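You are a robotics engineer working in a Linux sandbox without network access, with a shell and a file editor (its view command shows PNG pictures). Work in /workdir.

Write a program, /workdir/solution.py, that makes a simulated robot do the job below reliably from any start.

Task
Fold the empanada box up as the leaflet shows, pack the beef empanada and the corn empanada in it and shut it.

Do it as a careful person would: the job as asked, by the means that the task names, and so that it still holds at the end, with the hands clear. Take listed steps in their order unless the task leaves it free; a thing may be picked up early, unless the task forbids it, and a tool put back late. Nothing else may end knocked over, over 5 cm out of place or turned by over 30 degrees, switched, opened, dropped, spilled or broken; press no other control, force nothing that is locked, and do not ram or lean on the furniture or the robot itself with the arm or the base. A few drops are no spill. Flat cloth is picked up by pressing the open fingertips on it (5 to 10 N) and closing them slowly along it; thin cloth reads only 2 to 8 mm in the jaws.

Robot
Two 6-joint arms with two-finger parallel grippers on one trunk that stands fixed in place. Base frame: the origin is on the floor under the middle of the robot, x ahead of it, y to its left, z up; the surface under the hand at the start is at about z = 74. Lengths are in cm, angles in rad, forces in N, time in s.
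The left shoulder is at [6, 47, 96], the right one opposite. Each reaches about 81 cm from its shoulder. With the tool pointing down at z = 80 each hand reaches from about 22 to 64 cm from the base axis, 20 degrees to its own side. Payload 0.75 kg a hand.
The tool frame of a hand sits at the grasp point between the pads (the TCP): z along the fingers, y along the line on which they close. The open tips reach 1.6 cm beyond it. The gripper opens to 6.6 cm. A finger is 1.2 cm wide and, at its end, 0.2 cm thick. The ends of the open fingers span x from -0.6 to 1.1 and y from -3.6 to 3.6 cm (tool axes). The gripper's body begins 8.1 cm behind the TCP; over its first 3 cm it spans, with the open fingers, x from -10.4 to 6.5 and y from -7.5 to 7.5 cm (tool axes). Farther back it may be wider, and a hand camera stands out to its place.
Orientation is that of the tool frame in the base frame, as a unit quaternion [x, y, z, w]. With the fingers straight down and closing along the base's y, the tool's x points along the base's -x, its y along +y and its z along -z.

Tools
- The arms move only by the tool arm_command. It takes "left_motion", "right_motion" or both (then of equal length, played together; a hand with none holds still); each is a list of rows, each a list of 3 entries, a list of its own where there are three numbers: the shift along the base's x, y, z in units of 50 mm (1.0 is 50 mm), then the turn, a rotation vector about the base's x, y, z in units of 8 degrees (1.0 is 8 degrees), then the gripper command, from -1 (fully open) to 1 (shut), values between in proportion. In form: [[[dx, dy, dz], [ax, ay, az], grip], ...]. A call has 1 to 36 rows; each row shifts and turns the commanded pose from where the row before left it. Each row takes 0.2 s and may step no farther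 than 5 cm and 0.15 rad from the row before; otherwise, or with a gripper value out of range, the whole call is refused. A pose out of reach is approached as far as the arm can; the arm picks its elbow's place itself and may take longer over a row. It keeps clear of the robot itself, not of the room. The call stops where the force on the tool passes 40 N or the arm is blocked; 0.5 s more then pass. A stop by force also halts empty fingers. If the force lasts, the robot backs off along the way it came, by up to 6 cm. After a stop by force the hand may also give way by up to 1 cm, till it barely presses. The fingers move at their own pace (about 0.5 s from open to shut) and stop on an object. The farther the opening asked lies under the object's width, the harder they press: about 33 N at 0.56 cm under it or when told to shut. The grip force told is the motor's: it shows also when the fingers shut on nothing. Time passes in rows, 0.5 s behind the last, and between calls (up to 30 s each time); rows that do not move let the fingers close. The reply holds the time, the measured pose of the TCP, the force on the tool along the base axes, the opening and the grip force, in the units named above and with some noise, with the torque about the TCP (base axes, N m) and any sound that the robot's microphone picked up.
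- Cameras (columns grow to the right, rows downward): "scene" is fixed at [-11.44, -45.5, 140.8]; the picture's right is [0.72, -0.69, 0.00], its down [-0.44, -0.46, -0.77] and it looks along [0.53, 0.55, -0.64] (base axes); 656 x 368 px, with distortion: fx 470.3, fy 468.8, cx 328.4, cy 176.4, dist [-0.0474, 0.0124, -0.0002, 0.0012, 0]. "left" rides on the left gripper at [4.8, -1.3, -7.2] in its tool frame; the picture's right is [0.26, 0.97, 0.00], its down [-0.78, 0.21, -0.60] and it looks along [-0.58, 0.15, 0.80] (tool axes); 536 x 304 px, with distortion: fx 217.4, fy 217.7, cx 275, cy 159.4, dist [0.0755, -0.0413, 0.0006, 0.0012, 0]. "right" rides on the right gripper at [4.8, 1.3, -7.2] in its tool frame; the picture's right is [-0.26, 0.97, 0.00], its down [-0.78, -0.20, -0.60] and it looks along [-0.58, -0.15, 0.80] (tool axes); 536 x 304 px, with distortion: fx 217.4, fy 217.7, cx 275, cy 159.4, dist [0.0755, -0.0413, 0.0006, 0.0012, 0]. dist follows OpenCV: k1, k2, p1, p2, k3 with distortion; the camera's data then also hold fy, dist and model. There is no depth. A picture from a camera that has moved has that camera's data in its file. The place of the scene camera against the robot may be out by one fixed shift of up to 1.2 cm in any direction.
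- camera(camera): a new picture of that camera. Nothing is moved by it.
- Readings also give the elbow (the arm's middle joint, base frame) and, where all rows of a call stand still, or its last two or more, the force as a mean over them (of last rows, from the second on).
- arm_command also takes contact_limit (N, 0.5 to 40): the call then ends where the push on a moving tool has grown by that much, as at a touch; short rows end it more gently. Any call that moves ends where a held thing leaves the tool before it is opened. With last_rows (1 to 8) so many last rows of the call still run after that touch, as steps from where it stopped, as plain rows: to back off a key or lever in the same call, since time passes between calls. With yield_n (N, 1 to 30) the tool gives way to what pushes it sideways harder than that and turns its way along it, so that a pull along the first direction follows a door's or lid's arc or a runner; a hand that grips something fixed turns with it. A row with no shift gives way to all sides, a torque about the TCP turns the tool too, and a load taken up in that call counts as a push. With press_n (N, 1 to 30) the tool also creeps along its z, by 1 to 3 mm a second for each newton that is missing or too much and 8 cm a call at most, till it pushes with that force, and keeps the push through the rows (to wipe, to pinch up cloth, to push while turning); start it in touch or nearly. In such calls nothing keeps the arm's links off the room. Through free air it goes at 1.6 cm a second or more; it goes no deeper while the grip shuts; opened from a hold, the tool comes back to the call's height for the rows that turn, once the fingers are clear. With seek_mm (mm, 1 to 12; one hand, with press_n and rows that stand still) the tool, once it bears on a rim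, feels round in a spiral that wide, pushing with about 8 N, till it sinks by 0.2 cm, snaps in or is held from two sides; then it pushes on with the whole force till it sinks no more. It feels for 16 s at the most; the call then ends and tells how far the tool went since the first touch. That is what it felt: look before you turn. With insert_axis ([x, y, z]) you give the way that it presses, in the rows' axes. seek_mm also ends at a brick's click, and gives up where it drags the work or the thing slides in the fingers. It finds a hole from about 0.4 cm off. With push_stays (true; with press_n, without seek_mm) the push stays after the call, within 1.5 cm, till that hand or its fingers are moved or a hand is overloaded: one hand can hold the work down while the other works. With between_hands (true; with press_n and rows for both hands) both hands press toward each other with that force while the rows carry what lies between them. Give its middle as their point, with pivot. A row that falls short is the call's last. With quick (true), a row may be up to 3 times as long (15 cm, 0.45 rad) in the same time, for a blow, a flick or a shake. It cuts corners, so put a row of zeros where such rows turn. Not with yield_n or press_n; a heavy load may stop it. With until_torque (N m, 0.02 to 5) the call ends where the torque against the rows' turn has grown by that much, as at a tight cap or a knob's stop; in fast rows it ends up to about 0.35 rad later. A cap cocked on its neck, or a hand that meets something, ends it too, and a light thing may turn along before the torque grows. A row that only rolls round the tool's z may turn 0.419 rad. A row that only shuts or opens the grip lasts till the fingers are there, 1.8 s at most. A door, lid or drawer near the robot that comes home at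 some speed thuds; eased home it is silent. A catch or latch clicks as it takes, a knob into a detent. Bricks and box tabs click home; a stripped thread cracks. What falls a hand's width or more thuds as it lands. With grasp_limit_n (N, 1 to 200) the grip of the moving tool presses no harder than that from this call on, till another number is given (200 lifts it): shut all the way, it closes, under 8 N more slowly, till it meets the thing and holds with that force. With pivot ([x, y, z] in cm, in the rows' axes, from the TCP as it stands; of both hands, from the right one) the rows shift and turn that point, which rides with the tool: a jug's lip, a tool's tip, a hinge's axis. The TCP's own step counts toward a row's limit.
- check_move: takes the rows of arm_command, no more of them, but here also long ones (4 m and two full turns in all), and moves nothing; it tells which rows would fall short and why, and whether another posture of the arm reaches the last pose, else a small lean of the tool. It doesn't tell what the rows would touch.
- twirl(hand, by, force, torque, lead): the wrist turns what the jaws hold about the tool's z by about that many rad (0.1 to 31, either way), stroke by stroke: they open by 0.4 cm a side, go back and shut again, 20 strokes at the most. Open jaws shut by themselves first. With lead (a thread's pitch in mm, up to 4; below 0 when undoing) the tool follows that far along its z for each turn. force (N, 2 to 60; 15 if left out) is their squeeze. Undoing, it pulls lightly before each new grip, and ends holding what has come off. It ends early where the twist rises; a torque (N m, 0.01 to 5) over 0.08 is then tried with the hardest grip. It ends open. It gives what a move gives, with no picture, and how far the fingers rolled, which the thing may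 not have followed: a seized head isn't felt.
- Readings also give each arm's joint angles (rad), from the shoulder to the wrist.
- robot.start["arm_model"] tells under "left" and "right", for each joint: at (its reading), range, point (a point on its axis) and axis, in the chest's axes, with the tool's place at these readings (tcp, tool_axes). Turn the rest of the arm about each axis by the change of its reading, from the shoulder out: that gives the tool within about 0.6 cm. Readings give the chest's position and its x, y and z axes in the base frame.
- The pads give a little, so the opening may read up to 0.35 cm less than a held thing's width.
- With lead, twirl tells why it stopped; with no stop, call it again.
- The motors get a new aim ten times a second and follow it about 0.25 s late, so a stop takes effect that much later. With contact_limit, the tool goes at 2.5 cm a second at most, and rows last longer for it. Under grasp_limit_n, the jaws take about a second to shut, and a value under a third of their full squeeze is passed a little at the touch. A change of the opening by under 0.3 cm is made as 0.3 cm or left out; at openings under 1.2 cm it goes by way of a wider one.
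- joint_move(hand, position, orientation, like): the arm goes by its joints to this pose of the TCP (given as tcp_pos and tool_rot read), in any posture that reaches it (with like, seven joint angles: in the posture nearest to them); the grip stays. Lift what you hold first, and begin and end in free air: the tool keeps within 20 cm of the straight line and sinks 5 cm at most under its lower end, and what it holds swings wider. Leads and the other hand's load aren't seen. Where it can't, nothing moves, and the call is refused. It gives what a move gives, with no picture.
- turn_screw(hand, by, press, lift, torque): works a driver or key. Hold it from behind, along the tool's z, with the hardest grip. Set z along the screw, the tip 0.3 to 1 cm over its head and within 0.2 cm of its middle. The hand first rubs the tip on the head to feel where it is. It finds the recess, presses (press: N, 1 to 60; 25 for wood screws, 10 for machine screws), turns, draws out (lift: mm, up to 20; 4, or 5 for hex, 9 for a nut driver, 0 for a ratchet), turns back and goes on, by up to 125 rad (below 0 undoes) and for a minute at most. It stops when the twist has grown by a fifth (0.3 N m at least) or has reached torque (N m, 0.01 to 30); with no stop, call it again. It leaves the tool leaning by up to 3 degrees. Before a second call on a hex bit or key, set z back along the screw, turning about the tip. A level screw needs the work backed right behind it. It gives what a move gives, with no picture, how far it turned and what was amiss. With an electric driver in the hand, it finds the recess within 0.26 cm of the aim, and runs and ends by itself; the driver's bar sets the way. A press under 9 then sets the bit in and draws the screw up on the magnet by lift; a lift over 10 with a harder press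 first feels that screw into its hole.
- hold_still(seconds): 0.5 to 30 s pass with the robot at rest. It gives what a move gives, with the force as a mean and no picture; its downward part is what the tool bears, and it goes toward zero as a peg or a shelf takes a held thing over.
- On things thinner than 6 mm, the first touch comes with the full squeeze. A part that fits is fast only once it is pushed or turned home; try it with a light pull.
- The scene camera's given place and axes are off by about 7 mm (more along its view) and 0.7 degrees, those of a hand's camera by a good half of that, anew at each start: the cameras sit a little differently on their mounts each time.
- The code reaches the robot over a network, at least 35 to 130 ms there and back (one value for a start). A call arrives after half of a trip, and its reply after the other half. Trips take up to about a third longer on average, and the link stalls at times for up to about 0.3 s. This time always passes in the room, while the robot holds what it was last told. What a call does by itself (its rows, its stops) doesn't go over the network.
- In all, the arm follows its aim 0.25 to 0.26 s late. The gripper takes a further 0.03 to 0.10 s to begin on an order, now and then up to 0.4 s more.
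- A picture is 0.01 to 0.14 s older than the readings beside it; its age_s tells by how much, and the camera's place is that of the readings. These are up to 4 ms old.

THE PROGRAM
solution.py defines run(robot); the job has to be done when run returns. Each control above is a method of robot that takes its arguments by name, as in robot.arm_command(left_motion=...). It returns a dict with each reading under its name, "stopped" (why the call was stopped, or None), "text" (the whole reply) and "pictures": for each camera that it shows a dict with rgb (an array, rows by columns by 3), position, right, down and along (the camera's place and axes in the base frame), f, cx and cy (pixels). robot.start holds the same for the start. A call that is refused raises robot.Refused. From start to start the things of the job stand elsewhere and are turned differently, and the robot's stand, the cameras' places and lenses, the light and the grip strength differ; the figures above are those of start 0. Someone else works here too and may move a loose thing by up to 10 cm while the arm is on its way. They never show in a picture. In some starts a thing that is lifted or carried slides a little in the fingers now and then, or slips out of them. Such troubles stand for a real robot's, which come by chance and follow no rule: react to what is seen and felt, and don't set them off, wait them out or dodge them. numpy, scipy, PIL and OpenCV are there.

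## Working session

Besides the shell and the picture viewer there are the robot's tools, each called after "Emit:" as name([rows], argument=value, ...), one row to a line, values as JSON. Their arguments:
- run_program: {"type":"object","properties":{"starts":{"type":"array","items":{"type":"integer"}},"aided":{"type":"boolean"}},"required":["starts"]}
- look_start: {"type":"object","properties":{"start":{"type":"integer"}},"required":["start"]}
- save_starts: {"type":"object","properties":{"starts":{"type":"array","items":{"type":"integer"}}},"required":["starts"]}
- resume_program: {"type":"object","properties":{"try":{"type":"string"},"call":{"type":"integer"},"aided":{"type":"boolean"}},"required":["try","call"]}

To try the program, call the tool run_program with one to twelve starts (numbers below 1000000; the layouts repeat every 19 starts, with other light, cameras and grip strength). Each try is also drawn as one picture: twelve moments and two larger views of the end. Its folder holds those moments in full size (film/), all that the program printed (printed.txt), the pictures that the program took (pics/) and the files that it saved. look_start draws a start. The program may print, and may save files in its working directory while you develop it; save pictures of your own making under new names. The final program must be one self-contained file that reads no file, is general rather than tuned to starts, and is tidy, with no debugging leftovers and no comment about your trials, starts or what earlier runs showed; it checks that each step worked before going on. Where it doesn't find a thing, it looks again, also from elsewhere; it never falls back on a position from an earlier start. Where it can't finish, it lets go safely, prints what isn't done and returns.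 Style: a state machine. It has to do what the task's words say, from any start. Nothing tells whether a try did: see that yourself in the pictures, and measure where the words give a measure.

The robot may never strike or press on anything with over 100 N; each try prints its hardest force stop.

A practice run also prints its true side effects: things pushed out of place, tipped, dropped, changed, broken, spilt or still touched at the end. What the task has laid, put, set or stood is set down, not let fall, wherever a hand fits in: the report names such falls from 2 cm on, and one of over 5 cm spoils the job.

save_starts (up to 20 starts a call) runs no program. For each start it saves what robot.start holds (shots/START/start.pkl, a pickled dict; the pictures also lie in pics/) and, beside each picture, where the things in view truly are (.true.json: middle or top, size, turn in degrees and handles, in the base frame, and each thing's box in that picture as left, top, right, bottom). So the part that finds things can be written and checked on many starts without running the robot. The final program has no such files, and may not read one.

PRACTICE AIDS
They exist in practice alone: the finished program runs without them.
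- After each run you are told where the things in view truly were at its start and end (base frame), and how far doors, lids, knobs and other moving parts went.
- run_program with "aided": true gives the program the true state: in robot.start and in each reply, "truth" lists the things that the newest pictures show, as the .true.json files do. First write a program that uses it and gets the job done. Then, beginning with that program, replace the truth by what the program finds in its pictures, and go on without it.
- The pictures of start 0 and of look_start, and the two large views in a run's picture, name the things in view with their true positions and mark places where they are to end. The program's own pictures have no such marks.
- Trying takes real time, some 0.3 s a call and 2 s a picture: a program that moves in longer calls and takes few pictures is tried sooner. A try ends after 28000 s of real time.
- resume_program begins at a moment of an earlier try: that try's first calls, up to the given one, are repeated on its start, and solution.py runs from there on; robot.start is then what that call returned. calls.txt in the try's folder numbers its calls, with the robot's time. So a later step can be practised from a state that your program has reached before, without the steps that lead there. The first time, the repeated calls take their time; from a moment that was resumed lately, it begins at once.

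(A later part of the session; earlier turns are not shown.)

View /workdir/v/a.png

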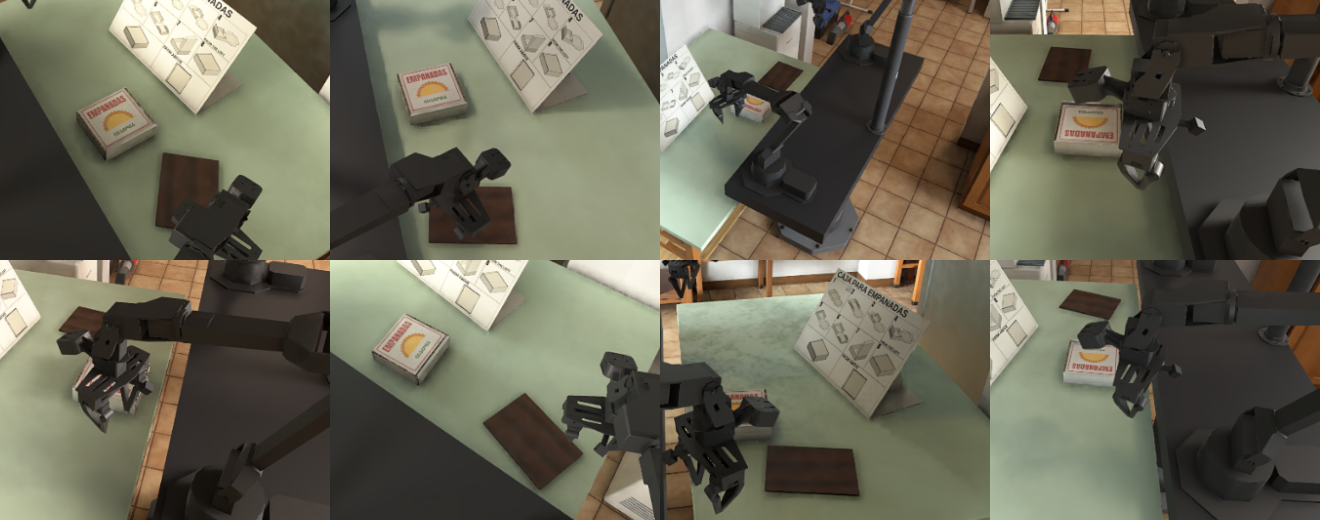

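```bash
cd /workdir && cat src/i_pack.py && ls src && wc -l src/*.py
```

```text
# ---------------------------------------------------------------- packing

PASTRY_HALF, PASTRY_WAIST = vec(4.7, 2.2), 1.1
BOARD_TOP, FLOOR_TOP = 0.8, 2 * HALF
PASTRY_GRIP, CARRY_HEIGHT = 4.0, 6.6


def in_tray(rig, pose):
    return beyond_rectangle(pose, rig.belief.pose, vec(8.0, 7.5)) < 0


def support(rig, pose):
    """How high above the table a thing rests there."""
    if in_tray(rig, pose):
        return FLOOR_TOP
    return BOARD_TOP * (rig.room.board is not None and beyond_rectangle(pose, rig.room.board, BOARD_HALF) < 0)


def find_pastries(rig, view):
    """Poses (x, y, yaw) of the empanadas that a view shows, the browner one, which is the beef, first."""
    R, eye = rig.belief.camera(view)
    found = []
    for contour in cv2.findContours(view.pastry, cv2.RETR_EXTERNAL, cv2.CHAIN_APPROX_NONE)[0]:
        rays, height = view.rays(contour[:, 0], R), BOARD_TOP
        if len(rays) < 30 or rays[:, 2].max() > -0.2:
            continue
        for _ in range(2):
            rim = (eye + rays * (TABLE + height + PASTRY_WAIST - eye[2]) / rays[:, 2:])[:, :2]
            moments = cv2.moments(cv2.convexHull(rim.astype(np.float32)))
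            yaw = 0.5 * np.arctan2(2 * moments['mu11'], moments['mu20'] - moments['mu02'])
            axes = turn_z(yaw)[:2, :2]
            low, high = (rim @ axes).min(0), (rim @ axes).max(0)
            pose = vec(*axes @ (low + high) / 2, yaw)
            height = support(rig, pose)
        if (np.abs(high - low - 2 * PASTRY_HALF) < (2.4, 1.7)).all() and rig.room.inside_table(pose) > 0:
            inside = cv2.drawContours(np.zeros_like(view.pastry), [contour], 0, 1, -1) > 0
            found.append((np.median(view.pink[inside]), pose))
    return [pose for _, pose in sorted(found, key=lambda pair: -pair[0])]


def well_packed(rig, pose):
    """Whether an empanada lies in the tray clear of where the wings and the flap come down."""
    x, y, _ = rig.on_box(placed(pose, vec([[4.5, 0, 0], [-4.5, 0, 0], [0, 2.1, 0], [0, -2.1, 0]]))).T
    return np.abs(x).max() < 6.8 and y.min() > -5.8 and y.max() < 7.2


class Pack:
    """The right hand takes an empanada by its flanks and sets it down in one half of the tray.

    A way is the tool's lean along the empanada and across it, its side, and the empanada's place and turn in the tray.
    """

    name, home, outcome, watched = 'empanada', Shut.home, {}, None
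    BESIDE, BEHIND, SIGHT = 3.2, 0.6, TIP + vec(-2, 0, 9)

    def __init__(self, rig, pastry, halves):
        self.pastry, self.height = pastry, support(rig, pastry)
        ways = [(lean, roll, side, half, end) for lean in (0, 12, -12, 22, -22, 32, -32) for roll in (0, 8, -8, 15, -15)
                for side in (1, -1) for half in halves for end in (1, -1) if half * end * roll <= 0]
        picks = Poses([tool_keys([(*self.grip(way), TIP, OPEN), (*self.grip(way, 6), TIP, OPEN),
                                  (*self.grip(way), self.SIGHT, OPEN)]) for way in ways])
        places = Poses([tool_keys([(*self.place(way, lift), TIP, OPEN) for lift in (0, 6)]) for way in ways])
        origin, axes = self.frame()
        q = rig.belief.joints('right', origin + picks.p @ axes.T, axes @ picks.R, sag=False)
        balls, card = origin + picks.balls @ axes.T, cKDTree(standing_points(rig.belief.angles))
        body = np.concatenate([rig.clearance(balls), card.query(places.balls)[0]], 1)[:, :, BODY] - RADII[BODY]
        fingers = card.query(rig.on_box(balls))[0] - RADII
        self.ease = np.min([(joint_margin(q).min(1) + 0.01) / 0.07, body.min((1, 2)) / 2, fingers.min((1, 2)) + 0.7], 0)
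        self.ways, self.places = ways, places
        self.liking = -vec([abs(way[0]) / 300 + abs(way[1]) / 30 for way in ways])

    def grip(self, way, lift=0.0):
        """The fingertips' place and the tool's axes in the empanada's own frame."""
        lean, roll = rad(way[:2])
        return ((0.3 + 0.5 * abs(np.sin(lean)) + 2.1 * abs(np.sin(roll)) + lift) * UP,
                turn(roll * EX) @ tool_axes(leaning(EX, way[0]), way[2] * EY))

    def place(self, way, lift=0.0):
        point, R = self.grip(way, lift)
        return point + vec(way[3] * self.BESIDE, self.BEHIND, FLOOR_TOP), turn_z(way[4] * np.pi / 2) @ R

    def stance(self, rig, pose, least=0.0):
        """The best (score, hand, way, no hold) with the box at `pose`; None if all score under `least`."""
        ways = np.flatnonzero(self.ease > least)
        if len(ways) == 0 or abs(wrap(pose[2])) > rad(65):
            return None
        score = np.minimum(np.minimum(self.ease[ways], 1), self.places.comfort(rig, 'right', pose, among=ways))
        best = np.where(score > least, score + self.liking[ways], -np.inf).argmax()
        return (score[best], 'right', self.ways[ways[best]], None) if score[best] > least else None

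    def frame(self):
        origin, axes = on_table(self.pastry)
        return origin + self.height * UP, axes

    def take(self, rig, arm, way):
        """Look at the empanada from just above, and grip it gently."""
        (origin, axes), (point, R) = self.frame(), self.grip(way)
        rig.travel(arm, origin + axes @ (point - R @ self.SIGHT), axes @ R)
        seen = [pose for pose in find_pastries(rig, rig.view(arm.hand)) if norm((pose - self.pastry)[:2]) < 3]
        if not seen or abs(wrap(2 * (seen[0][2] - self.pastry[2]))) > 0.8:
            raise Moved('the empanada is not where it was')
        self.pastry = vec(*seen[0][:2], self.pastry[2] + wrap(2 * (seen[0][2] - self.pastry[2])) / 2)
        rig.play(Path(arm, *self.frame()).to(*self.grip(way, 5), TIP).to(*self.grip(way, 3), step=0.8))
        if rig.wary:
            self.check_place(rig, rig.view(arm.hand))
        rig.play(Path(arm, *self.frame()).to(*self.grip(way, abs(way[1]) / 45), step=0.8))
        rig.squeeze = PASTRY_GRIP
        rig.play(Path(arm, *self.frame()).to(*self.grip(way), gap=0, rows=3).to(rows=7))
        self.check_hold(arm)
        rig.play(Path(arm, *self.frame()).to(*self.grip(way, CARRY_HEIGHT - self.height), step=0.8), holding=True)

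    def check_place(self, rig, view):
        """See that the empanada still lies between the fingers, so that neither comes down on it."""
        points = placed(self.pastry, ring(0.55 * PASTRY_HALF) + (self.height + PASTRY_WAIST) * UP)
        pixels = view.project(points, *rig.belief.camera(view))[0]
        shown = view.sample(view.covered.astype(np.float32), pixels) == 0
        if shown.sum() > 8 and view.sample(view.pastry.astype(np.float32), pixels[shown]).mean() < 0.7:
            raise Moved('the empanada is not between the fingers')

    @staticmethod
    def check_hold(arm):
        if not 2.5 < arm.opening < 5.8:
            raise Trouble('the empanada is not in the fingers')

    def swing(self, rig, arm, way, frame, point, R):
        """Carry the empanada to a pose in a frame, its underside all the way just higher than the walls."""
        goal = rig.belief.joints(arm.hand, frame[0] + frame[1] @ (point - R @ TIP), frame[1] @ R)
        point, R = self.grip(way)
        underside, path = (ring(PASTRY_HALF, 2) - point) @ R + TIP, Path(arm)
        for q in np.linspace(arm.aim_q, goal, 3 + int(np.abs((goal - arm.aim_q) * [28, 28, 22, 12, 12, 10]).max()))[1:]:
            p, R = rig.belief.tool(arm.hand, q)
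            path.put(p + R @ TIP + (TABLE + CARRY_HEIGHT - (p + underside @ R.T)[:, 2].min()) * UP, R)
        rig.play(path.to(rows=2), holding=True)
        self.check_hold(arm)

    def set_down(self, rig, arm, way, frame, pose):
        path = Path(arm, *frame).to(*pose(way, 6)).to(*pose(way, 0.8), step=0.8)
        rig.play(path.to(*pose(way, -0.1), step=0.3).to(rows=2), holding=True)
        rig.play(Path(arm).to(gap=min(arm.opening + 1.2, OPEN), rows=4))
        rig.play(Path(arm, *frame).to(*pose(way, 7), step=1.0).to(gap=OPEN))
        rig.squeeze = FULL_SQUEEZE

    def run(self, rig, hand, way, hold):
        arm = rig.arms[hand]
        park(rig, rig.arms[OTHER[hand]])
        self.take(rig, arm, way)
        try:
            self.swing(rig, arm, way, on_table(rig.belief.pose), *self.place(way, CARRY_HEIGHT - FLOOR_TOP))
            check_box(rig, arm)
        except Trouble:
            self.check_hold(arm)
            self.swing(rig, arm, way, self.frame(), *self.grip(way, CARRY_HEIGHT - self.height))
            self.set_down(rig, arm, way, self.frame(), self.grip)
            raise
        self.set_down(rig, arm, way, on_table(rig.belief.pose), self.place)
a_geom.py
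b_vision.py
c_motion.py
d_room.py
e_plan.py
f_steps.py
g_look.py
h_move.py
i_pack.py
j_main.py
   236 src/a_geom.py
   322 src/b_vision.py
   295 src/c_motion.py
    96 src/d_room.py
   154 src/e_plan.py
   679 src/f_steps.py
   343 src/g_look.py
   149 src/h_move.py
   157 src/i_pack.py
   240 src/j_main.py
  2671 total
```

```bash
cd /workdir && W=170 ./lg 071_start11 '== .* pack' | head -120
```

```text
== 523 pack t=1721 wall=3186 cpu=198
  526 pastries [([35.9, -13.5], 7), ([35.7, -23.5], -9)] true [([36.3, -13.6, 76.1], 6.0), ([36.1, -23.6, 76.1], -9.0)]
JOB Pack empanada 1.00 right (22, 0, 1, -1, 1) hold None at [35.3, 10.0],1 cpu0
  528 pastries [([35.9, -13.4], 7), ([35.6, -24.1], -13)] true [([36.3, -13.6, 76.1], 6.0), ([36.1, -23.6, 76.1], -9.0)]
529 take |r e[-0.42,-0.39,-0.17] 0.5 F[-3,-1,2] | 35.4,10.1,2 
531 take |r e[-0.36,-0.41,-0.16] 0.7 F[-3,-3,2] | 35.4,10.1,2 
532 take |r e[-0.22,-0.3,-0.2] 0.4 F[0,-1,2] o4.13/4 | 35.4,10.1,2 
533 take |r e[-0.12,-0.01,-0.07] 0.3 F[-0,-0,-4] o4.13/4 | 35.4,10.1,2 
534 swing |r e[0.04,-0.09,-0.01] 0.3 F[-4,-9,0] o4.13/4 | 35.4,10.1,2 
537 set_down |r e[-0.07,-0.24,-0.17] 0.4 F[-4,-8,2] o4.13/4 | 35.4,10.1,2 
538 set_down |r e[-0.07,-0.15,-0.09] 0.2 F[-4,-8,2] o5.32/0 | 35.4,10.1,2 
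539 set_down |r e[-0.03,-0.02,0.2] 0.7 F[2,1,-2] | 35.4,10.1,2 
== 539 pack t=1761 wall=3241 cpu=199
  541 pastries [([32.2, 10.7], -89)] true [([32.6, 10.4, 75.6], 89.0), ([36.1, -23.6, 76.1], -9.0)]
  543 pastries [([36.0, -23.3], -13)] true [([32.6, 10.4, 75.6], 89.0), ([36.1, -23.6, 76.1], -9.0)]
JOB Pack empanada 1.00 right (-32, 8, 1, 1, -1) hold None at [35.3, 10.1],1 cpu0
  546 pastries [([35.5, -23.4], -9)] true [([32.6, 10.4, 75.6], 89.0), ([36.1, -23.6, 76.1], -9.0)]
547 take |r e[-0.18,-0.21,0.11] 0.1 F[1,1,1] | 35.4,10.1,2 
549 take |r e[-0.1,-0.18,0.13] 0.4 F[-4,-3,2] | 35.4,10.1,2 
550 take |r e[0.11,0.01,0.16] 0.4 F[-1,-2,4] o4.09/4 | 35.4,10.1,2 
551 STOP at key 3 stopped in row 4 (right hand): the held thing left the tool 35.4,10.1,2 
551 take |r e[-0,-0,-0] 0.0 F[-1,-1,-1] o2.52/0 | 35.4,10.1,2  stopped in row 4 (right hand): the held thing left the tool TROUBLE stopped in row 4 (right hand): the held
!! pack: Trouble stopped in row 4 (right hand): the held thing left the tool @ pack do run take play play play
== 555 pack t=1799 wall=3281 cpu=200
560 INSPECT err[-0.3, 0.2],-0.4  | 35.4,10.1,2  cpu1
  563 pastries [([31.9, 10.8], 89)] true [([32.6, 10.4, 75.6], 89.0), ([35.7, -23.6, 76.1], -5.0)]
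  565 pastries [([35.2, -23.2], -5)] true [([32.6, 10.4, 75.6], 89.0), ([35.7, -23.6, 76.1], -5.0)]
JOB Pack empanada 1.00 right (-32, 8, 1, 1, -1) hold None at [35.1, 10.3],2 cpu0
  567 pastries [([35.0, -23.4], -4)] true [([32.6, 10.4, 75.6], 89.0), ([35.7, -23.6, 76.1], -5.0)]
568 take |r e[-0.12,-0.08,0.11] 0.2 F[0,-0,1] | 35.4,10.1,2 
570 take |r e[-0.09,-0.04,0.16] 0.4 F[-5,-3,3] | 35.4,10.1,2 
571 take |r e[0.07,0.12,0.05] 0.3 F[-0,0,3] o4.09/5 | 35.4,10.1,2 
572 STOP at key 3 stopped in row 4 (right hand): the held thing left the tool 35.4,10.1,2 
572 take |r e[0,-0,-0] 0.0 F[-2,-1,0] o1.26/0 | 35.4,10.1,2  stopped in row 4 (right hand): the held thing left the tool TROUBLE stopped in row 4 (right hand): the held t
!! pack: Trouble stopped in row 4 (right hand): the held thing left the tool @ pack do run take play play play
== 576 pack t=1842 wall=3330 cpu=202
581 INSPECT err[-0.3, 0.2],-0.4  | 35.4,10.1,2  cpu1
  584 pastries [([32.0, 10.9], 89)] true [([32.6, 10.4, 75.6], 89.0), ([35.3, -23.4, 76.1], 2.0)]
  586 pastries [([34.7, -23.1], 2)] true [([32.6, 10.4, 75.6], 89.0), ([35.3, -23.4, 76.1], 2.0)]
JOB Pack empanada 1.00 right (-32, 8, 1, 1, -1) hold None at [35.1, 10.3],2 cpu0
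  588 pastries [([34.7, -23.3], 2)] true [([32.6, 10.4, 75.6], 89.0), ([35.3, -23.4, 76.1], 2.0)]
589 take |r e[-0.08,-0.05,0.14] 0.5 F[1,1,2] | 35.4,10.1,2 
591 take |r e[-0.05,0.11,0.06] 0.3 F[-3,-1,3] | 35.4,10.1,2 
592 take |r e[-0.05,0.1,0.14] 0.4 F[-5,-1,2] o4.09/5 | 35.4,10.1,2 
593 STOP at key 3 stopped in row 4 (right hand): the held thing left the tool 35.4,10.1,2 
593 take |r e[-0,-0,0] 0.0 F[-2,-1,0] o2.45/0 | 35.4,10.1,2  stopped in row 4 (right hand): the held thing left the tool TROUBLE stopped in row 4 (right hand): the held t
!! pack: Trouble stopped in row 4 (right hand): the held thing left the tool @ pack do run take play play play
== 597 pack t=1883 wall=3376 cpu=203
602 INSPECT err[-0.3, 0.2],-0.4  | 35.4,10.1,2  cpu1
  605 pastries [([31.9, 10.8], 89)] true [([32.6, 10.4, 75.6], 89.0), ([34.9, -23.3, 76.1], 7.0)]
  607 pastries [([34.3, -23.0], 7)] true [([32.6, 10.4, 75.6], 89.0), ([34.9, -23.3, 76.1], 7.0)]
JOB Pack empanada 1.00 right (-32, 8, 1, 1, -1) hold None at [35.1, 10.3],2 cpu0
  609 pastries [([34.3, -23.2], 7)] true [([32.6, 10.4, 75.6], 89.0), ([34.9, -23.3, 76.1], 7.0)]
610 take |r e[-0.19,0.08,0.09] 0.4 F[1,1,3] | 35.4,10.1,2 
612 take |r e[-0.15,0.02,0.16] 0.6 F[-5,-3,2] | 35.4,10.1,2 
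613 take |r e[0.08,0.18,0.11] 0.3 F[1,1,2] o4.09/4 | 35.4,10.1,2 
614 take |r e[-0.13,0,0.03] 0.2 F[-1,-0,-4] o4.09/5 | 35.4,10.1,2 
615 swing |r e[-0.14,0.04,-0.06] 0.2 F[-4,-8,1] o4.09/5 | 35.4,10.1,2 
617 set_down |r e[0.06,0.07,0.11] 0.3 F[-5,-7,3] o4.09/5 | 35.4,10.1,2 
618 set_down |r e[0.07,0.19,0.22] 0.5 F[-3,-5,1] o5.28/0 | 35.4,10.1,2 
619 set_down |r e[0.11,0.06,0.29] 0.6 F[1,1,-4] | 35.4,10.1,2 
== 619 pack t=1930 wall=3445 cpu=205
  623 pastries [([31.9, 10.9], 88), ([38.2, 11.6], -86)] true [([32.6, 10.4, 75.6], 89.0), ([38.8, 11.3, 75.6], -84.0)]
== 623 shut t=1934 wall=3450 cpu=205
JOB Shut shutting 0.58 left -1 hold ([0.0, -8.0], 20) at [35.0, 10.5],2 cpu0
629 perform |l e[0.37,0.62,0.11] 0.5 F[-5,9,6] | 35.6,9.8,2 B=91 L=71 Fl=34
630 perform |r e[0.08,0.07,0.11] 0.5 F[-0,-1,-2] | 35.5,9.4,2 B=90 L=72
631 perform |r e[0.29,-0.1,0.04] 0.3 F[-5,-13,2] |l e[0.23,0.3,0.32] 0.5 F[2,5,0] | 35.7,9.0,3 B=88 L=63 Fl=118
632 perform |l e[0.4,0.48,0.81] 0.9 F[-6,15,16] | 35.8,8.9,4 L=65 Fl=115
633 perform |r e[0.01,0.17,0.13] 0.1 F[4,7,-2] |l e[0.34,0.16,0.13] 0.6 F[1,1,5] | 35.8,8.8,3 B=86 L=84 Fl=91 Eb+=89 Eb-=89 W+=96 W-=96
634 perform |l e[0.31,0.37,-0] 0.7 F[-1,4,5] | 35.8,8.8,3 B=88 L=92 Fl=88 Eb+=91
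635 wait 35.7,8.7,3 B=89 L=93 Fl=87 Eb-=90
636 perform |l e[-0.11,-0.08,0] 0.1 F[3,-3,-2] | 35.7,8.8,3 B=87 L=94 Fl=86 Eb+=89 Eb-=89
642 INSPECT err[-0.2, -0.2],-0.0  | 35.7,8.8,3  cpu3
END done t=2009 wall=3586 cpu=209
```

```bash
cd /workdir && ls runs/071_start11/pics | tail -60 | tr '\n' ' ' && cat mont.py && cat devtools.py | head -150
```

```text
575_right.json 575_right.png 576_scene.json 576_scene.png 581_right.json 581_right.png 583_right.json 583_right.png 586_right.json 586_right.png 588_right.json 588_right.png 599_left.json 599_left.png 600_scene.json 600_scene.png 603_right.json 603_right.png 605_right.json 605_right.png 607_right.json 607_right.png 609_right.json 609_right.png 620_left.json 620_left.png 621_scene.json 621_scene.png 624_right.json 624_right.png 626_right.json 626_right.png 628_right.json 628_right.png 630_right.json 630_right.png 641_left.json 641_left.png 642_scene.json 642_scene.png 645_right.json 645_right.png 647_right.json 647_right.png 649_right.json 649_right.png 651_right.json 651_right.png 656_right.json 656_right.png 663_right.json 663_right.png 665_scene.json 665_scene.png 668_scene.json 668_scene.png 681_left.json 681_left.png 682_scene.json 682_scene.png import sys,glob,cv2,numpy as np
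d=sorted(glob.glob('/workdir/runs/*'))[-1] if sys.argv[1]=='last' else glob.glob(f'/workdir/runs/{sys.argv[1]}*')[0]
pat=sys.argv[2] if len(sys.argv)>2 else ''
cols=int(sys.argv[3]) if len(sys.argv)>3 else 3
sc=float(sys.argv[4]) if len(sys.argv)>4 else 1
fs=sorted(glob.glob(d+'/p[0-9]*.png'))
import re
fs=[f for f in fs if re.search(pat,f.split('/')[-1])]
ims=[]
for f in fs:
    m=cv2.resize(cv2.imread(f),(int(536*sc),int(304*sc)),interpolation=cv2.INTER_CUBIC if sc>1 else cv2.INTER_AREA); cv2.putText(m,f.split('/')[-1][1:-4],(3,15),0,0.55,(0,255,255),1); ims.append(m)
while len(ims)%cols: ims.append(np.zeros_like(ims[0]))
cv2.imwrite('/workdir/v/a.png',np.vstack([np.hstack(ims[i:i+cols]) for i in range(0,len(ims),cols)])); print(d,len(fs))
"development only: logging, snapshots, truth"
import sys,os,glob,pickle,types,time,re,traceback
def load(parts=None):
    m=types.ModuleType('sol'); sys.modules['sol']=m
    for f in sorted(glob.glob('/workdir/src/[a-y]_*.py')): exec(compile(open(f).read(),f,'exec'),m.__dict__)
    return m
S=load(); globals().update({k:v for k,v in S.__dict__.items() if not k.startswith('__')})
TN={'front':'front wall','top':'wall top','inner':'inner wall','back':'back wall','lid':'lid','flap':'lid flap','side+':'right side','side-':'left side','front ear+':'right front ear','front ear-':'left front ear','back ear+':'right back ear','back ear-':'left back ear','wing+':'right lid wing','wing-':'left lid wing'}
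SH={'front':'F','top':'T','inner':'I','back':'B','lid':'L','flap':'Fl','side+':'S+','side-':'S-','front ear+':'Ef+','front ear-':'Ef-','back ear+':'Eb+','back ear-':'Eb-','wing+':'W+','wing-':'W-'}
r1=lambda x,n=1:np.round(np.asarray(x,float),n).tolist()
class Spy:
    "wraps the robot: counts calls, keeps the newest truth, logs"
    def __init__(s,robot,n=0): s._r=robot; s.n=n; s.start=robot.start; s.Refused=robot.Refused; s.T={}; s.last={}; s.t=0; s.f=open('log.txt','w'); s.note(robot.start); s.tag=''; s.t=0
    def note(s,r):
        s.fresh={t['name']:t for t in r.get('truth',[]) or []}; s.T.update(s.fresh); s.t=r.get('time_s',s.t)
    def log(s,*a): print(*a,file=s.f,flush=True)
    def ang(s,n): return s.T.get('empanada box '+TN[n],{}).get('now',0)
    def pose(s): b=s.T['empanada box']; return b['centre'][0],b['centre'][1],rad(b['yaw'])
    def state(s,names=None):
        b=s.fresh.get('empanada box'); o=f"{b['centre'][0]},{b['centre'][1]},{b['yaw']:.0f}"+(f" z{b['centre'][2]-74.15:.1f}" if b['centre'][2]>74.25 else '')+(f" t{b['tilt']}" if b['tilt'] else '') if b else 'box?'
        last=s.last; now={n:(lambda a:round(a,1) if abs(a)<6 and abs(a)>0.45 else round(a))(s.fresh['empanada box '+t]['now']) for n,t in TN.items() if 'empanada box '+t in s.fresh}
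        s.last={**last,**now}; return o+' '+' '.join(f'{SH[n]}={a}' for n,a in now.items() if a!=last.get(n,0))
    def __getattr__(s,k):
        def call(**kw):
            r=getattr(s._r,k)(**kw); s.n+=1; s.note(r); return r
        return call
def sheet(ims,cols,path='/workdir/v/a.png'):
    h,w=ims[0].shape[:2]; ims=[cv2.resize(i,(w,h)) for i in ims]
    while len(ims)%cols: ims.append(np.zeros_like(ims[0]))
    cv2.imwrite(path,np.vstack([np.hstack(ims[i:i+cols]) for i in range(0,len(ims),cols)]))
def draw(view,m,sc=1):
    im=cv2.resize(view.rgb[...,::-1].astype(np.uint8),None,fx=sc,fy=sc,interpolation=cv2.INTER_CUBIC)
    if m is not None:
        for uv,k,ok,h in zip(m.pixels,m.kind,m.matched,m.hidden):
            if ok or not h: cv2.circle(im,tuple(np.round((uv+0.5)*sc-0.5).astype(int).tolist()),1,[(0,255,0),(255,255,0),(255,0,255)][k] if ok else (0,0,255),-1)
    return im
def light(view):
    if view is None: return None
    v=View.__new__(View); v.__dict__.update({k:view.__dict__[k] for k in ('R','t','focal','centre','size','covered','mount','camera','joints')}); return v
class DevRig(Rig):
    def __init__(s,robot,n=0):
        s.spy=Spy(robot,n); super().__init__(s.spy); s.log=s.spy.log; s.keep=True
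    def play(s,*paths,tag='',**kw):
        err=None
        try: super().play(*paths,**kw)
        except Trouble as e: err=e
        if isinstance(err,NoWay):
            for p in paths:
                q=s.belief.joints(p.arm.hand,vec([k[0] for k in p.keys]),vec([k[1] for k in p.keys]),sag=False); m=joint_margin(q); k=m.argmin(); s.log('NOWAY',p.arm.hand,k,len(m),r1(q[k],2),r1(p.keys[k][0]))
        o=f'{s.spy.n} {tag or sys._getframe(1).f_code.co_name}'
        if o.endswith('travel') and not err: return
        for p in paths:
            a=p.arm; P,R=a.pose(); P2,R2=a.aim(); e=(P+R@a.pivot-P2-R2@a.pivot)@p.axes
            o+=f" |{a.hand[0]} e{r1(e,2)} {deg(norm(rotvec(R@R2.T))):.1f} F{r1(vec(s.reply[a.hand+'_ft_force'])@p.axes,0)}".replace('.0,',',').replace('.0]',']').replace(', ',',')+(f" o{a.opening}/{s.reply[a.hand+'_finger_force']:.0f}" if a.opening<6.5 and a.opening>0.03 else '')
        ex=[l for l in s.reply['text'].split('\n') if l and not l.startswith(('time_s','left_','right_','chest','left joints','right joints','stops so far'))]
        s.log(o,'|',s.spy.state(),*ex,*([f'TROUBLE {err}'] if err else []))
        if err: raise err
    def send(s,keys):
        d=super().send(keys)
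        if d is not None: s.log(s.spy.n,'STOP at key',d,s.reply['stopped'],s.spy.state())
        return d
    def wait(s,t): super().wait(t); s.log(s.spy.n,'wait',s.spy.state())
    def jump(s,arm,q): s.log(s.spy.n,'JUMP',arm.hand,r1(arm.q-q,3)); super().jump(arm,q)
    def view(s,camera,picture=None):
        if picture is None:
            picture=s.robot.camera(camera=camera)['pictures'][camera]
        v=super().view(camera,picture); v.n=s.spy.n
        pickle.dump(dict(pic=picture,camera=camera,joints=getattr(v,'joints',None),mount=getattr(v,'mount',None),belief=s.belief,room=s.room,hands={h:(a.q,a.opening) for h,a in s.arms.items()},truth=s.spy.fresh,T=s.spy.T),open(f'v{v.n:03d}_{camera}.pkl','wb'))
        cv2.imwrite(f'p{v.n:03d}_{camera}.png',picture['rgb'][:,:,::-1])
        return v
    def errors(s):
        b=s.belief; t=s.spy.T.get('empanada box')
        if not t: return f'box{r1(b.pose[:2])},{deg(b.pose[2]):.0f} '+' '.join(f'{SH[n]}~{b.angle(n):.0f}' for n in TN if abs(b.angle(n))>4)
        return f"err{r1(b.pose[:2]-t['centre'][:2])},{deg(wrap(b.pose[2]-rad(t['yaw']))):.1f} "+' '.join(f'{SH[n]}~{b.angle(n):.0f}({s.spy.ang(n):.0f})' for n in TN if abs(b.angle(n)-s.spy.ang(n))>4)

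ORIG={k:getattr(S,k) for k in ('match_box','inspect','check_box','move_box','find_pastries','survey')}
def hook(g):
    def match(belief,view,guess=None):
        p0=belief.pose; ok=ORIG['match_box'](belief,view,guess); m=view.marks; d=belief.pose-p0
        if m is not None and hasattr(m,'pixels'): cv2.imwrite(f'p{view.n:03d}_{view.camera}.png',draw(view,m))
        g.log(' ',view.n,'fit',view.camera[0],'ok' if ok else 'BAD',f'{m.matched.sum()}/{(~m.hidden).sum()}' if m is not None else '',f'd{r1(d[:2],2)},{deg(d[2]):.1f}'); return ok
    def told(name):
        def call(rig,*a):
            t=time.process_time()
            try: return ORIG[name](rig,*a)
            finally: g.log(g.spy.n,name.upper(),g.errors(),'|',g.spy.state(),f'cpu{time.process_time()-t:.0f}')
        return call
    def move(rig,h,route):
        g.log(f'MOVE {h.hand} {"press" if h.pressed else "grip"} {r1(h.point)} to {r1(route[-1][:2])},{deg(route[-1][2]):.0f} in {len(route)}'); return ORIG['move_box'](rig,h,route)
    def past(rig,view):
        f=ORIG['find_pastries'](rig,view); g.log(' ',view.n,'pastries',[(r1(p[:2]),round(deg(p[2]))) for p in f],'true',[(t['centre'],t['yaw']) for n,t in g.spy.fresh.items() if n.endswith('empanada')]); return f
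    S.match_box=match; S.move_box=move; S.find_pastries=past
    for k in ('inspect','check_box','survey'): setattr(S,k,told(k))
class Halt(BaseException): pass
class DevPacker(Packer):
    def __init__(s,robot,resume=None,stop=None,rig=None):
        S.Rig=lambda r:(rig or DevRig)(r,resume[1] if resume else 0); super().__init__(robot); g=s.rig; hook(g); s.snaps={}; s.stop=stop
        if resume:
            s.snaps={k:v for k,v in pickle.load(open(glob.glob(f'/workdir/runs/{resume[0]}*')[0]+'/snaps.pkl','rb')).items() if k<=resume[1]}
            own,rg=pickle.loads(s.snaps[resume[1]]); s.__dict__.update(own); g.spy.T=rg.pop('T'); g.__dict__.update(rg); g.left,g.right=g.arms['left'],g.arms['right']; g.read(robot.start)
            for a in g.arms.values(): a.felt=ZERO; g.jump(a,a.aim_q)
    def snap(s):
        g=s.rig
        for a in g.arms.values(): a.view=light(a.view)
        s.snaps[g.spy.n]=pickle.dumps(({k:v for k,v in s.__dict__.items() if k not in('rig','snaps','stop')},dict(T=g.spy.T,**{k:getattr(g,k) for k in ('belief','room','wary','clicks','squeeze','arms')})))
        pickle.dump(s.snaps,open('snaps.pkl','wb'))
    def step(s):
        s.rig.log(f'== {s.rig.spy.n} {s.state} t={s.rig.spy.t:.0f} wall={time.time()-T0:.0f} cpu={time.process_time():.0f}'); s.snap()
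        if s.stop and s.stop(s): raise Halt
        try: return super().step()
        except (Trouble,GiveUp) as e: s.rig.log(f'!! {s.state}: {type(e).__name__} {e} @',*(f.name for f in traceback.extract_tb(e.__traceback__)[2:])); raise
    def choose(s,jobs,*a):
        t=time.process_time(); r=super().choose(jobs,*a); hand,way,hold,job=r; b=s.rig.belief
        s.rig.log(f'JOB {type(job).__name__} {job.name} {job.stance(s.rig,b.pose)[0]:.2f} {hand} {way} hold',hold and (r1(hold.spot[:2]),hold.lean),f'at {r1(b.pose[:2])},{deg(b.pose[2]):.0f} cpu{time.process_time()-t:.0f}'); return r
T0=time.time()
def nearest(robot,cands):
    def d(c):
        rg=pickle.loads(pickle.load(open(glob.glob(f'/workdir/runs/{c[0]}*')[0]+'/snaps.pkl','rb'))[c[1]])[1]
        return sum(norm(a.read_p-robot.start[h+'_tcp_pos']) for h,a in rg['arms'].items())
    return min(cands,key=d)
def drive(robot,resume=None,stop=None,rig=None,fix=None):
    if isinstance(resume,list): resume=nearest(robot,resume); print(resume)
    p=DevPacker(robot,resume,stop,rig); fix and fix(p)
    try: p.run()
    except Halt: pass
    except Exception: p.rig.log(traceback.format_exc()); raise
    p.rig.log(f'END {p.state} t={p.rig.spy.t:.0f} wall={time.time()-T0:.0f} cpu={time.process_time():.0f}'); return p
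```

```bash
cd /workdir && for d in runs/06[0-9]_* runs/07*; do if grep -q "take .*o[0-9]" $d/log.txt 2>/dev/null; then echo "## $d"; grep -E "^JOB Pack|take .* o[0-9]|left the tool" $d/log.txt | grep -v '^!!' | sed -E 's/ hold None.*//; s/\|r e\[/ e[/; s/ \| .*(stopped in row [0-9]+).*/ \1/; s/ \| .*//' | grep -v "STOP at" | cut -c1-110; fi; done 2>/dev/null | head -150
```

```text
## runs/060_start7
JOB Pack empanada 1.00 right (22, 0, 1, -1, 1)
442 take  e[0.15,-0.28,0.03] 0.3 F[-1,0,4] o4.22/3
443 take  e[0.24,-0.07,0.13] 0.4 F[1,2,-4] o4.22/4
JOB Pack empanada 1.00 right (-32, 0, 1, 1, -1)
457 take  e[-0.11,0.06,0.13] 0.4 F[-1,-2,2] o4.29/3
458 take  e[-0.13,-0.12,0.08] 0.5 F[-1,-1,-4] o4.28/2
## runs/061_start7
JOB Pack empanada 1.00 right (22, 0, 1, -1, 1)
463 take  e[0.16,-0.08,-0.1] 0.2 F[1,3,4] o4.24/4
464 take  e[0.21,-0.18,-0.06] 0.7 F[-0,-0,-4] o4.24/4
JOB Pack empanada 1.00 right (-32, 0, 1, 1, -1)
478 take  e[-0.12,0.18,0.09] 0.3 F[-0,-1,2] o4.3/3
479 take  e[-0.15,-0.01,0.05] 0.2 F[-1,-1,-4] o4.29/3
## runs/062_start0
JOB Pack empanada 1.00 right (-22, 0, 1, -1, -1)
473 take  e[-0.38,-0.13,0.04] 0.6 F[-3,-1,2] o4.26/2
474 take  e[-0.21,-0.07,0.13] 0.2 F[0,0,-3] o4.26/3
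JOB Pack empanada 1.00 right (-32, 0, 1, 1, -1)
JOB Pack empanada 1.00 right (-32, 0, 1, 1, -1)
503 take  e[0.05,-0.02,0.07] 0.3 F[-2,-1,1] o4.21/4
504 take  e[-0.1,-0.06,0.12] 0.3 F[-1,-1,-3] o4.21/3
## runs/062_start1
JOB Pack empanada 1.00 right (22, 0, 1, -1, 1)
497 take  e[-0.24,0.11,-0.09] 0.3 F[-2,3,4] o4.15/5
498 take  e[-0,-0.02,0.04] 0.3 F[-0,-1,-3] o4.12/6
JOB Pack empanada 0.85 right (22, -15, 1, 1, 1)
512 take  e[-0.43,0.01,-0.23] 0.5 F[-3,1,1] o3.74/4
513 take  e[-0.09,0,-0.01] 0.0 F[-0,1,-5] o3.74/4
## runs/062_start10
JOB Pack empanada 1.00 right (-22, 15, 1, 1, -1)
491 take  e[-0.11,0.06,-0.35] 0.2 F[0,3,1] o3.68/1
492 take  e[-0.05,0.11,0] 0.4 F[1,1,-4] o3.74/5
JOB Pack empanada 1.00 right (22, 0, 1, -1, 1)
505 take  e[0.21,-0.01,-0.33] 0.4 F[-3,3,4] o4.16/5
506 take  e[0.08,0.2,0.3] 0.4 F[-3,4,-3] o4.16/4
## runs/062_start12
JOB Pack empanada 1.00 right (-22, 0, 1, -1, -1)
441 take  e[-0.12,-0.16,-0.04] 0.3 F[1,-0,3] o4.17/4
442 take  e[0.11,-0.16,0.17] 0.6 F[0,-1,-3] o4.17/4
JOB Pack empanada 0.79 right (-32, 0, 1, 1, -1)
455 take  e[-0.01,0.07,0.12] 0.3 F[-2,-1,4] o4.21/4
456 take  e[-0,-0.08,0.11] 0.2 F[-1,0,-4] o4.21/4
## runs/062_start5
JOB Pack empanada 1.00 right (22, 0, 1, -1, 1)
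475 take  e[-0.09,-0.21,-0.23] 0.6 F[-1,-0,4] o4.21/4
476 take  e[0.23,-0.05,-0.03] 0.2 F[2,1,-3] o4.21/4
JOB Pack empanada 1.00 right (32, -8, -1, 1, 1)
490 take  e[0.42,0.14,0.06] 0.6 F[-2,-0,1] o4.15/5
491 take  e[0.17,-0.13,-0.17] 0.3 F[0,0,-4] o4.15/5
## runs/062_start6
JOB Pack empanada 1.00 right (-32, 0, 1, -1, -1)
531 take  e[-0.02,0.07,0.13] 0.5 F[-4,-2,3] o4.2/3
532 take  e[-0.09,0.03,0.19] 0.6 F[1,0,-4] o4.2/4
JOB Pack empanada 0.64 right (-32, 15, 1, 1, -1)
545 take  e[0.11,-0.05,0.13] 0.3 F[-3,-0,1] o3.67/2
546 take  e[-0.07,-0.08,0.13] 0.6 F[1,-0,-4] o3.57/4
## runs/063_start11
JOB Pack empanada 0.46 right (12, 0, 1, -1, -1)
705 take  e[0.06,-0.06,-0.04] 0.2 F[1,1,4] o4.17/5
706 take  e[-0.05,-0.19,-0.13] 0.2 F[0,-0,-3] o4.17/5
## runs/066_start14
JOB Pack empanada 1.00 right (-22, 0, 1, -1, -1)
489 take  e[-0.1,-0.24,-0.09] 0.4 F[1,-0,3] o4.2/3
490 take  e[-0.14,-0.09,0.02] 0.6 F[-1,-0,-3] o4.2/4
JOB Pack empanada 1.00 right (-32, 0, 1, 1, -1)
JOB Pack empanada 1.00 right (-32, 0, 1, 1, -1)
518 take  e[0.1,-0.02,0.05] 0.3 F[-3,0,2] o2.98/4
519 take  e[0,-0,0] 0.0 F[-1,1,-1] o1.25/0 stopped in row 4
JOB Pack empanada 1.00 right (-32, 0, 1, 1, -1)
539 take  e[0,-0.09,0.16] 0.3 F[-5,1,1] o4.2/2
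540 take  e[-0.12,0.07,0.09] 0.2 F[-1,0,-3] o4.2/3
## runs/066_start2
JOB Pack empanada 0.98 right (12, 0, -1, -1, 1)
475 take  e[0.09,-0.14,0.11] 0.4 F[-1,0,5] o4.23/4
476 take  e[0.05,-0.22,-0.01] 0.3 F[1,0,-4] o4.23/4
477 swing  e[0,0,0] 0.0 F[-0,-0,0] o1.53/0 stopped in row 11
JOB Pack empanada 1.00 right (22, 0, 1, -1, 1)
498 take  e[-0.16,0.25,0.44] 0.3 F[-10,10,17] o6.45/0
499 take  e[0.05,-0.76,0.41] 1.5 F[0,-2,6] o4.28/4
500 take  e[-0.03,0.05,-0.07] 0.3 F[-1,1,-4] o4.27/3
JOB Pack empanada 1.00 right (32, 0, -1, 1, 1)
518 take  e[0.15,0.1,0.08] 0.3 F[1,-2,2] o4.23/3
519 take  e[0.27,-0.07,0.06] 0.4 F[-0,1,-3] o4.23/4
## runs/066_start3
JOB Pack empanada 0.74 right (32, 0, -1, -1, 1)
542 take  e[0.18,0.09,0.07] 0.2 F[-0,1,1] o4.22/4
543 take  e[-0.01,0.11,-0.07] 0.2 F[0,-1,-4] o4.22/4
JOB Pack empanada 0.60 right (32, -15, 1, 1, 1)
559 take  e[0.16,-0.1,0.21] 0.4 F[-1,-0,2] o3.71/4
560 take  e[-0.09,-0.09,-0.06] 0.2 F[0,-0,-3] o3.71/4
## runs/066_start7
JOB Pack empanada 1.00 right (22, 0, 1, -1, 1)
492 take  e[-0.08,-0.09,-0.11] 0.2 F[1,2,4] o4.22/4
493 take  e[-0.02,-0.09,-0.08] 0.3 F[-1,-0,-5] o4.22/4
JOB Pack empanada 0.93 right (-32, 0, 1, 1, -1)
510 take  e[-0.11,0.08,0.18] 0.4 F[-1,-2,2] o4.29/3
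511 take  e[-0.15,-0.13,0.13] 0.3 F[1,-0,-3] o4.28/3
## runs/071_start11
JOB Pack empanada 1.00 right (22, 0, 1, -1, 1)
532 take  e[-0.22,-0.3,-0.2] 0.4 F[0,-1,2] o4.13/4
533 take  e[-0.12,-0.01,-0.07] 0.3 F[-0,-0,-4] o4.13/4
JOB Pack empanada 1.00 right (-32, 8, 1, 1, -1)
550 take  e[0.11,0.01,0.16] 0.4 F[-1,-2,4] o4.09/4
551 take  e[-0,-0,-0] 0.0 F[-1,-1,-1] o2.52/0 stopped in row 4
JOB Pack empanada 1.00 right (-32, 8, 1, 1, -1)
571 take  e[0.07,0.12,0.05] 0.3 F[-0,0,3] o4.09/5
572 take  e[0,-0,-0] 0.0 F[-2,-1,0] o1.26/0 stopped in row 4
JOB Pack empanada 1.00 right (-32, 8, 1, 1, -1)
592 take  e[-0.05,0.1,0.14] 0.4 F[-5,-1,2] o4.09/5
593 take  e[-0,-0,0] 0.0 F[-2,-1,0] o2.45/0 stopped in row 4
JOB Pack empanada 1.00 right (-32, 8, 1, 1, -1)
613 take  e[0.08,0.18,0.11] 0.3 F[1,1,2] o4.09/4
614 take  e[-0.13,0,0.03] 0.2 F[-1,-0,-4] o4.09/5
## runs/071_start13
JOB Pack empanada 1.00 right (22, 0, 1, -1, 1)
493 take  e[-0.04,-0.1,-0.16] 0.2 F[1,1,4] o4.25/4
494 take  e[-0.12,-0.02,-0.15] 0.4 F[-0,-1,-4] o4.21/3
JOB Pack empanada 1.00 right (32, 0, -1, 1, 1)
510 take  e[0.1,0.11,0.05] 0.4 F[-1,-1,2] o4.16/4
511 take  e[-0.12,-0.16,-0.06] 0.3 F[-1,-0,-4] o4.16/5
## runs/071_start15
JOB Pack empanada 1.00 right (22, 0, 1, -1, 1)
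521 take  e[0.11,0.21,-0.26] 0.4 F[-0,-0,2] o4.22/4
522 take  e[-0.01,0.02,-0.13] 0.3 F[0,-0,-4] o4.22/4
JOB Pack empanada 1.00 right (32, 0, -1, 1, 1)
JOB Pack empanada 1.00 right (32, 0, -1, 1, 1)
551 take  e[0.25,-0.14,-0.06] 0.8 F[-3,2,2] o4.22/4
552 take  e[0.01,0.04,-0.1] 0.4 F[-0,-1,-4] o4.22/4
## runs/071_start16
JOB Pack empanada 1.00 right (-22, 0, 1, -1, -1)
477 take  e[-0.26,-0.01,0.14] 0.6 F[-0,0,4] o4.19/4
478 take  e[-0.15,-0.03,0.17] 0.3 F[-1,-0,-3] o4.19/4
JOB Pack empanada 1.00 right (-32, 8, 1, 1, -1)
493 take  e[-0.05,0.19,0.28] 0.4 F[-2,-2,5] o4.03/4
494 take  e[-0.05,0.09,0.2] 0.0 F[0,-0,-3] o4.03/4
## runs/071_start17
JOB Pack empanada 1.00 right (22, 0, 1, -1, 1)
537 take  e[0.09,0.24,0.01] 0.3 F[0,1,2] o4.2/4
538 take  e[0.07,0.16,0.08] 0.4 F[-0,1,-3] o4.2/4
JOB Pack empanada 0.87 right (32, 0, -1, 1, 1)
JOB Pack empanada 0.97 right (32, 0, -1, 1, 1)
570 take  e[0.26,0.04,0.08] 0.5 F[-2,2,2] o4.15/4
571 take  e[-0.01,0.15,-0.2] 0.2 F[-1,0,-4] o4.15/4
## runs/071_start18
JOB Pack empanada 1.00 right (22, 0, 1, -1, 1)
595 take  e[0.05,0.28,-0.07] 0.3 F[0,0,3] o3.36/2
596 take  e[0,-0,0] 0.0 F[0,0,-0] o2.01/2 stopped in row 1
JOB Pack empanada 1.00 right (22, 0, 1, -1, 1)
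618 take  e[-0.15,0.12,-0.04] 0.3 F[0,-2,2] o3.48/4
```

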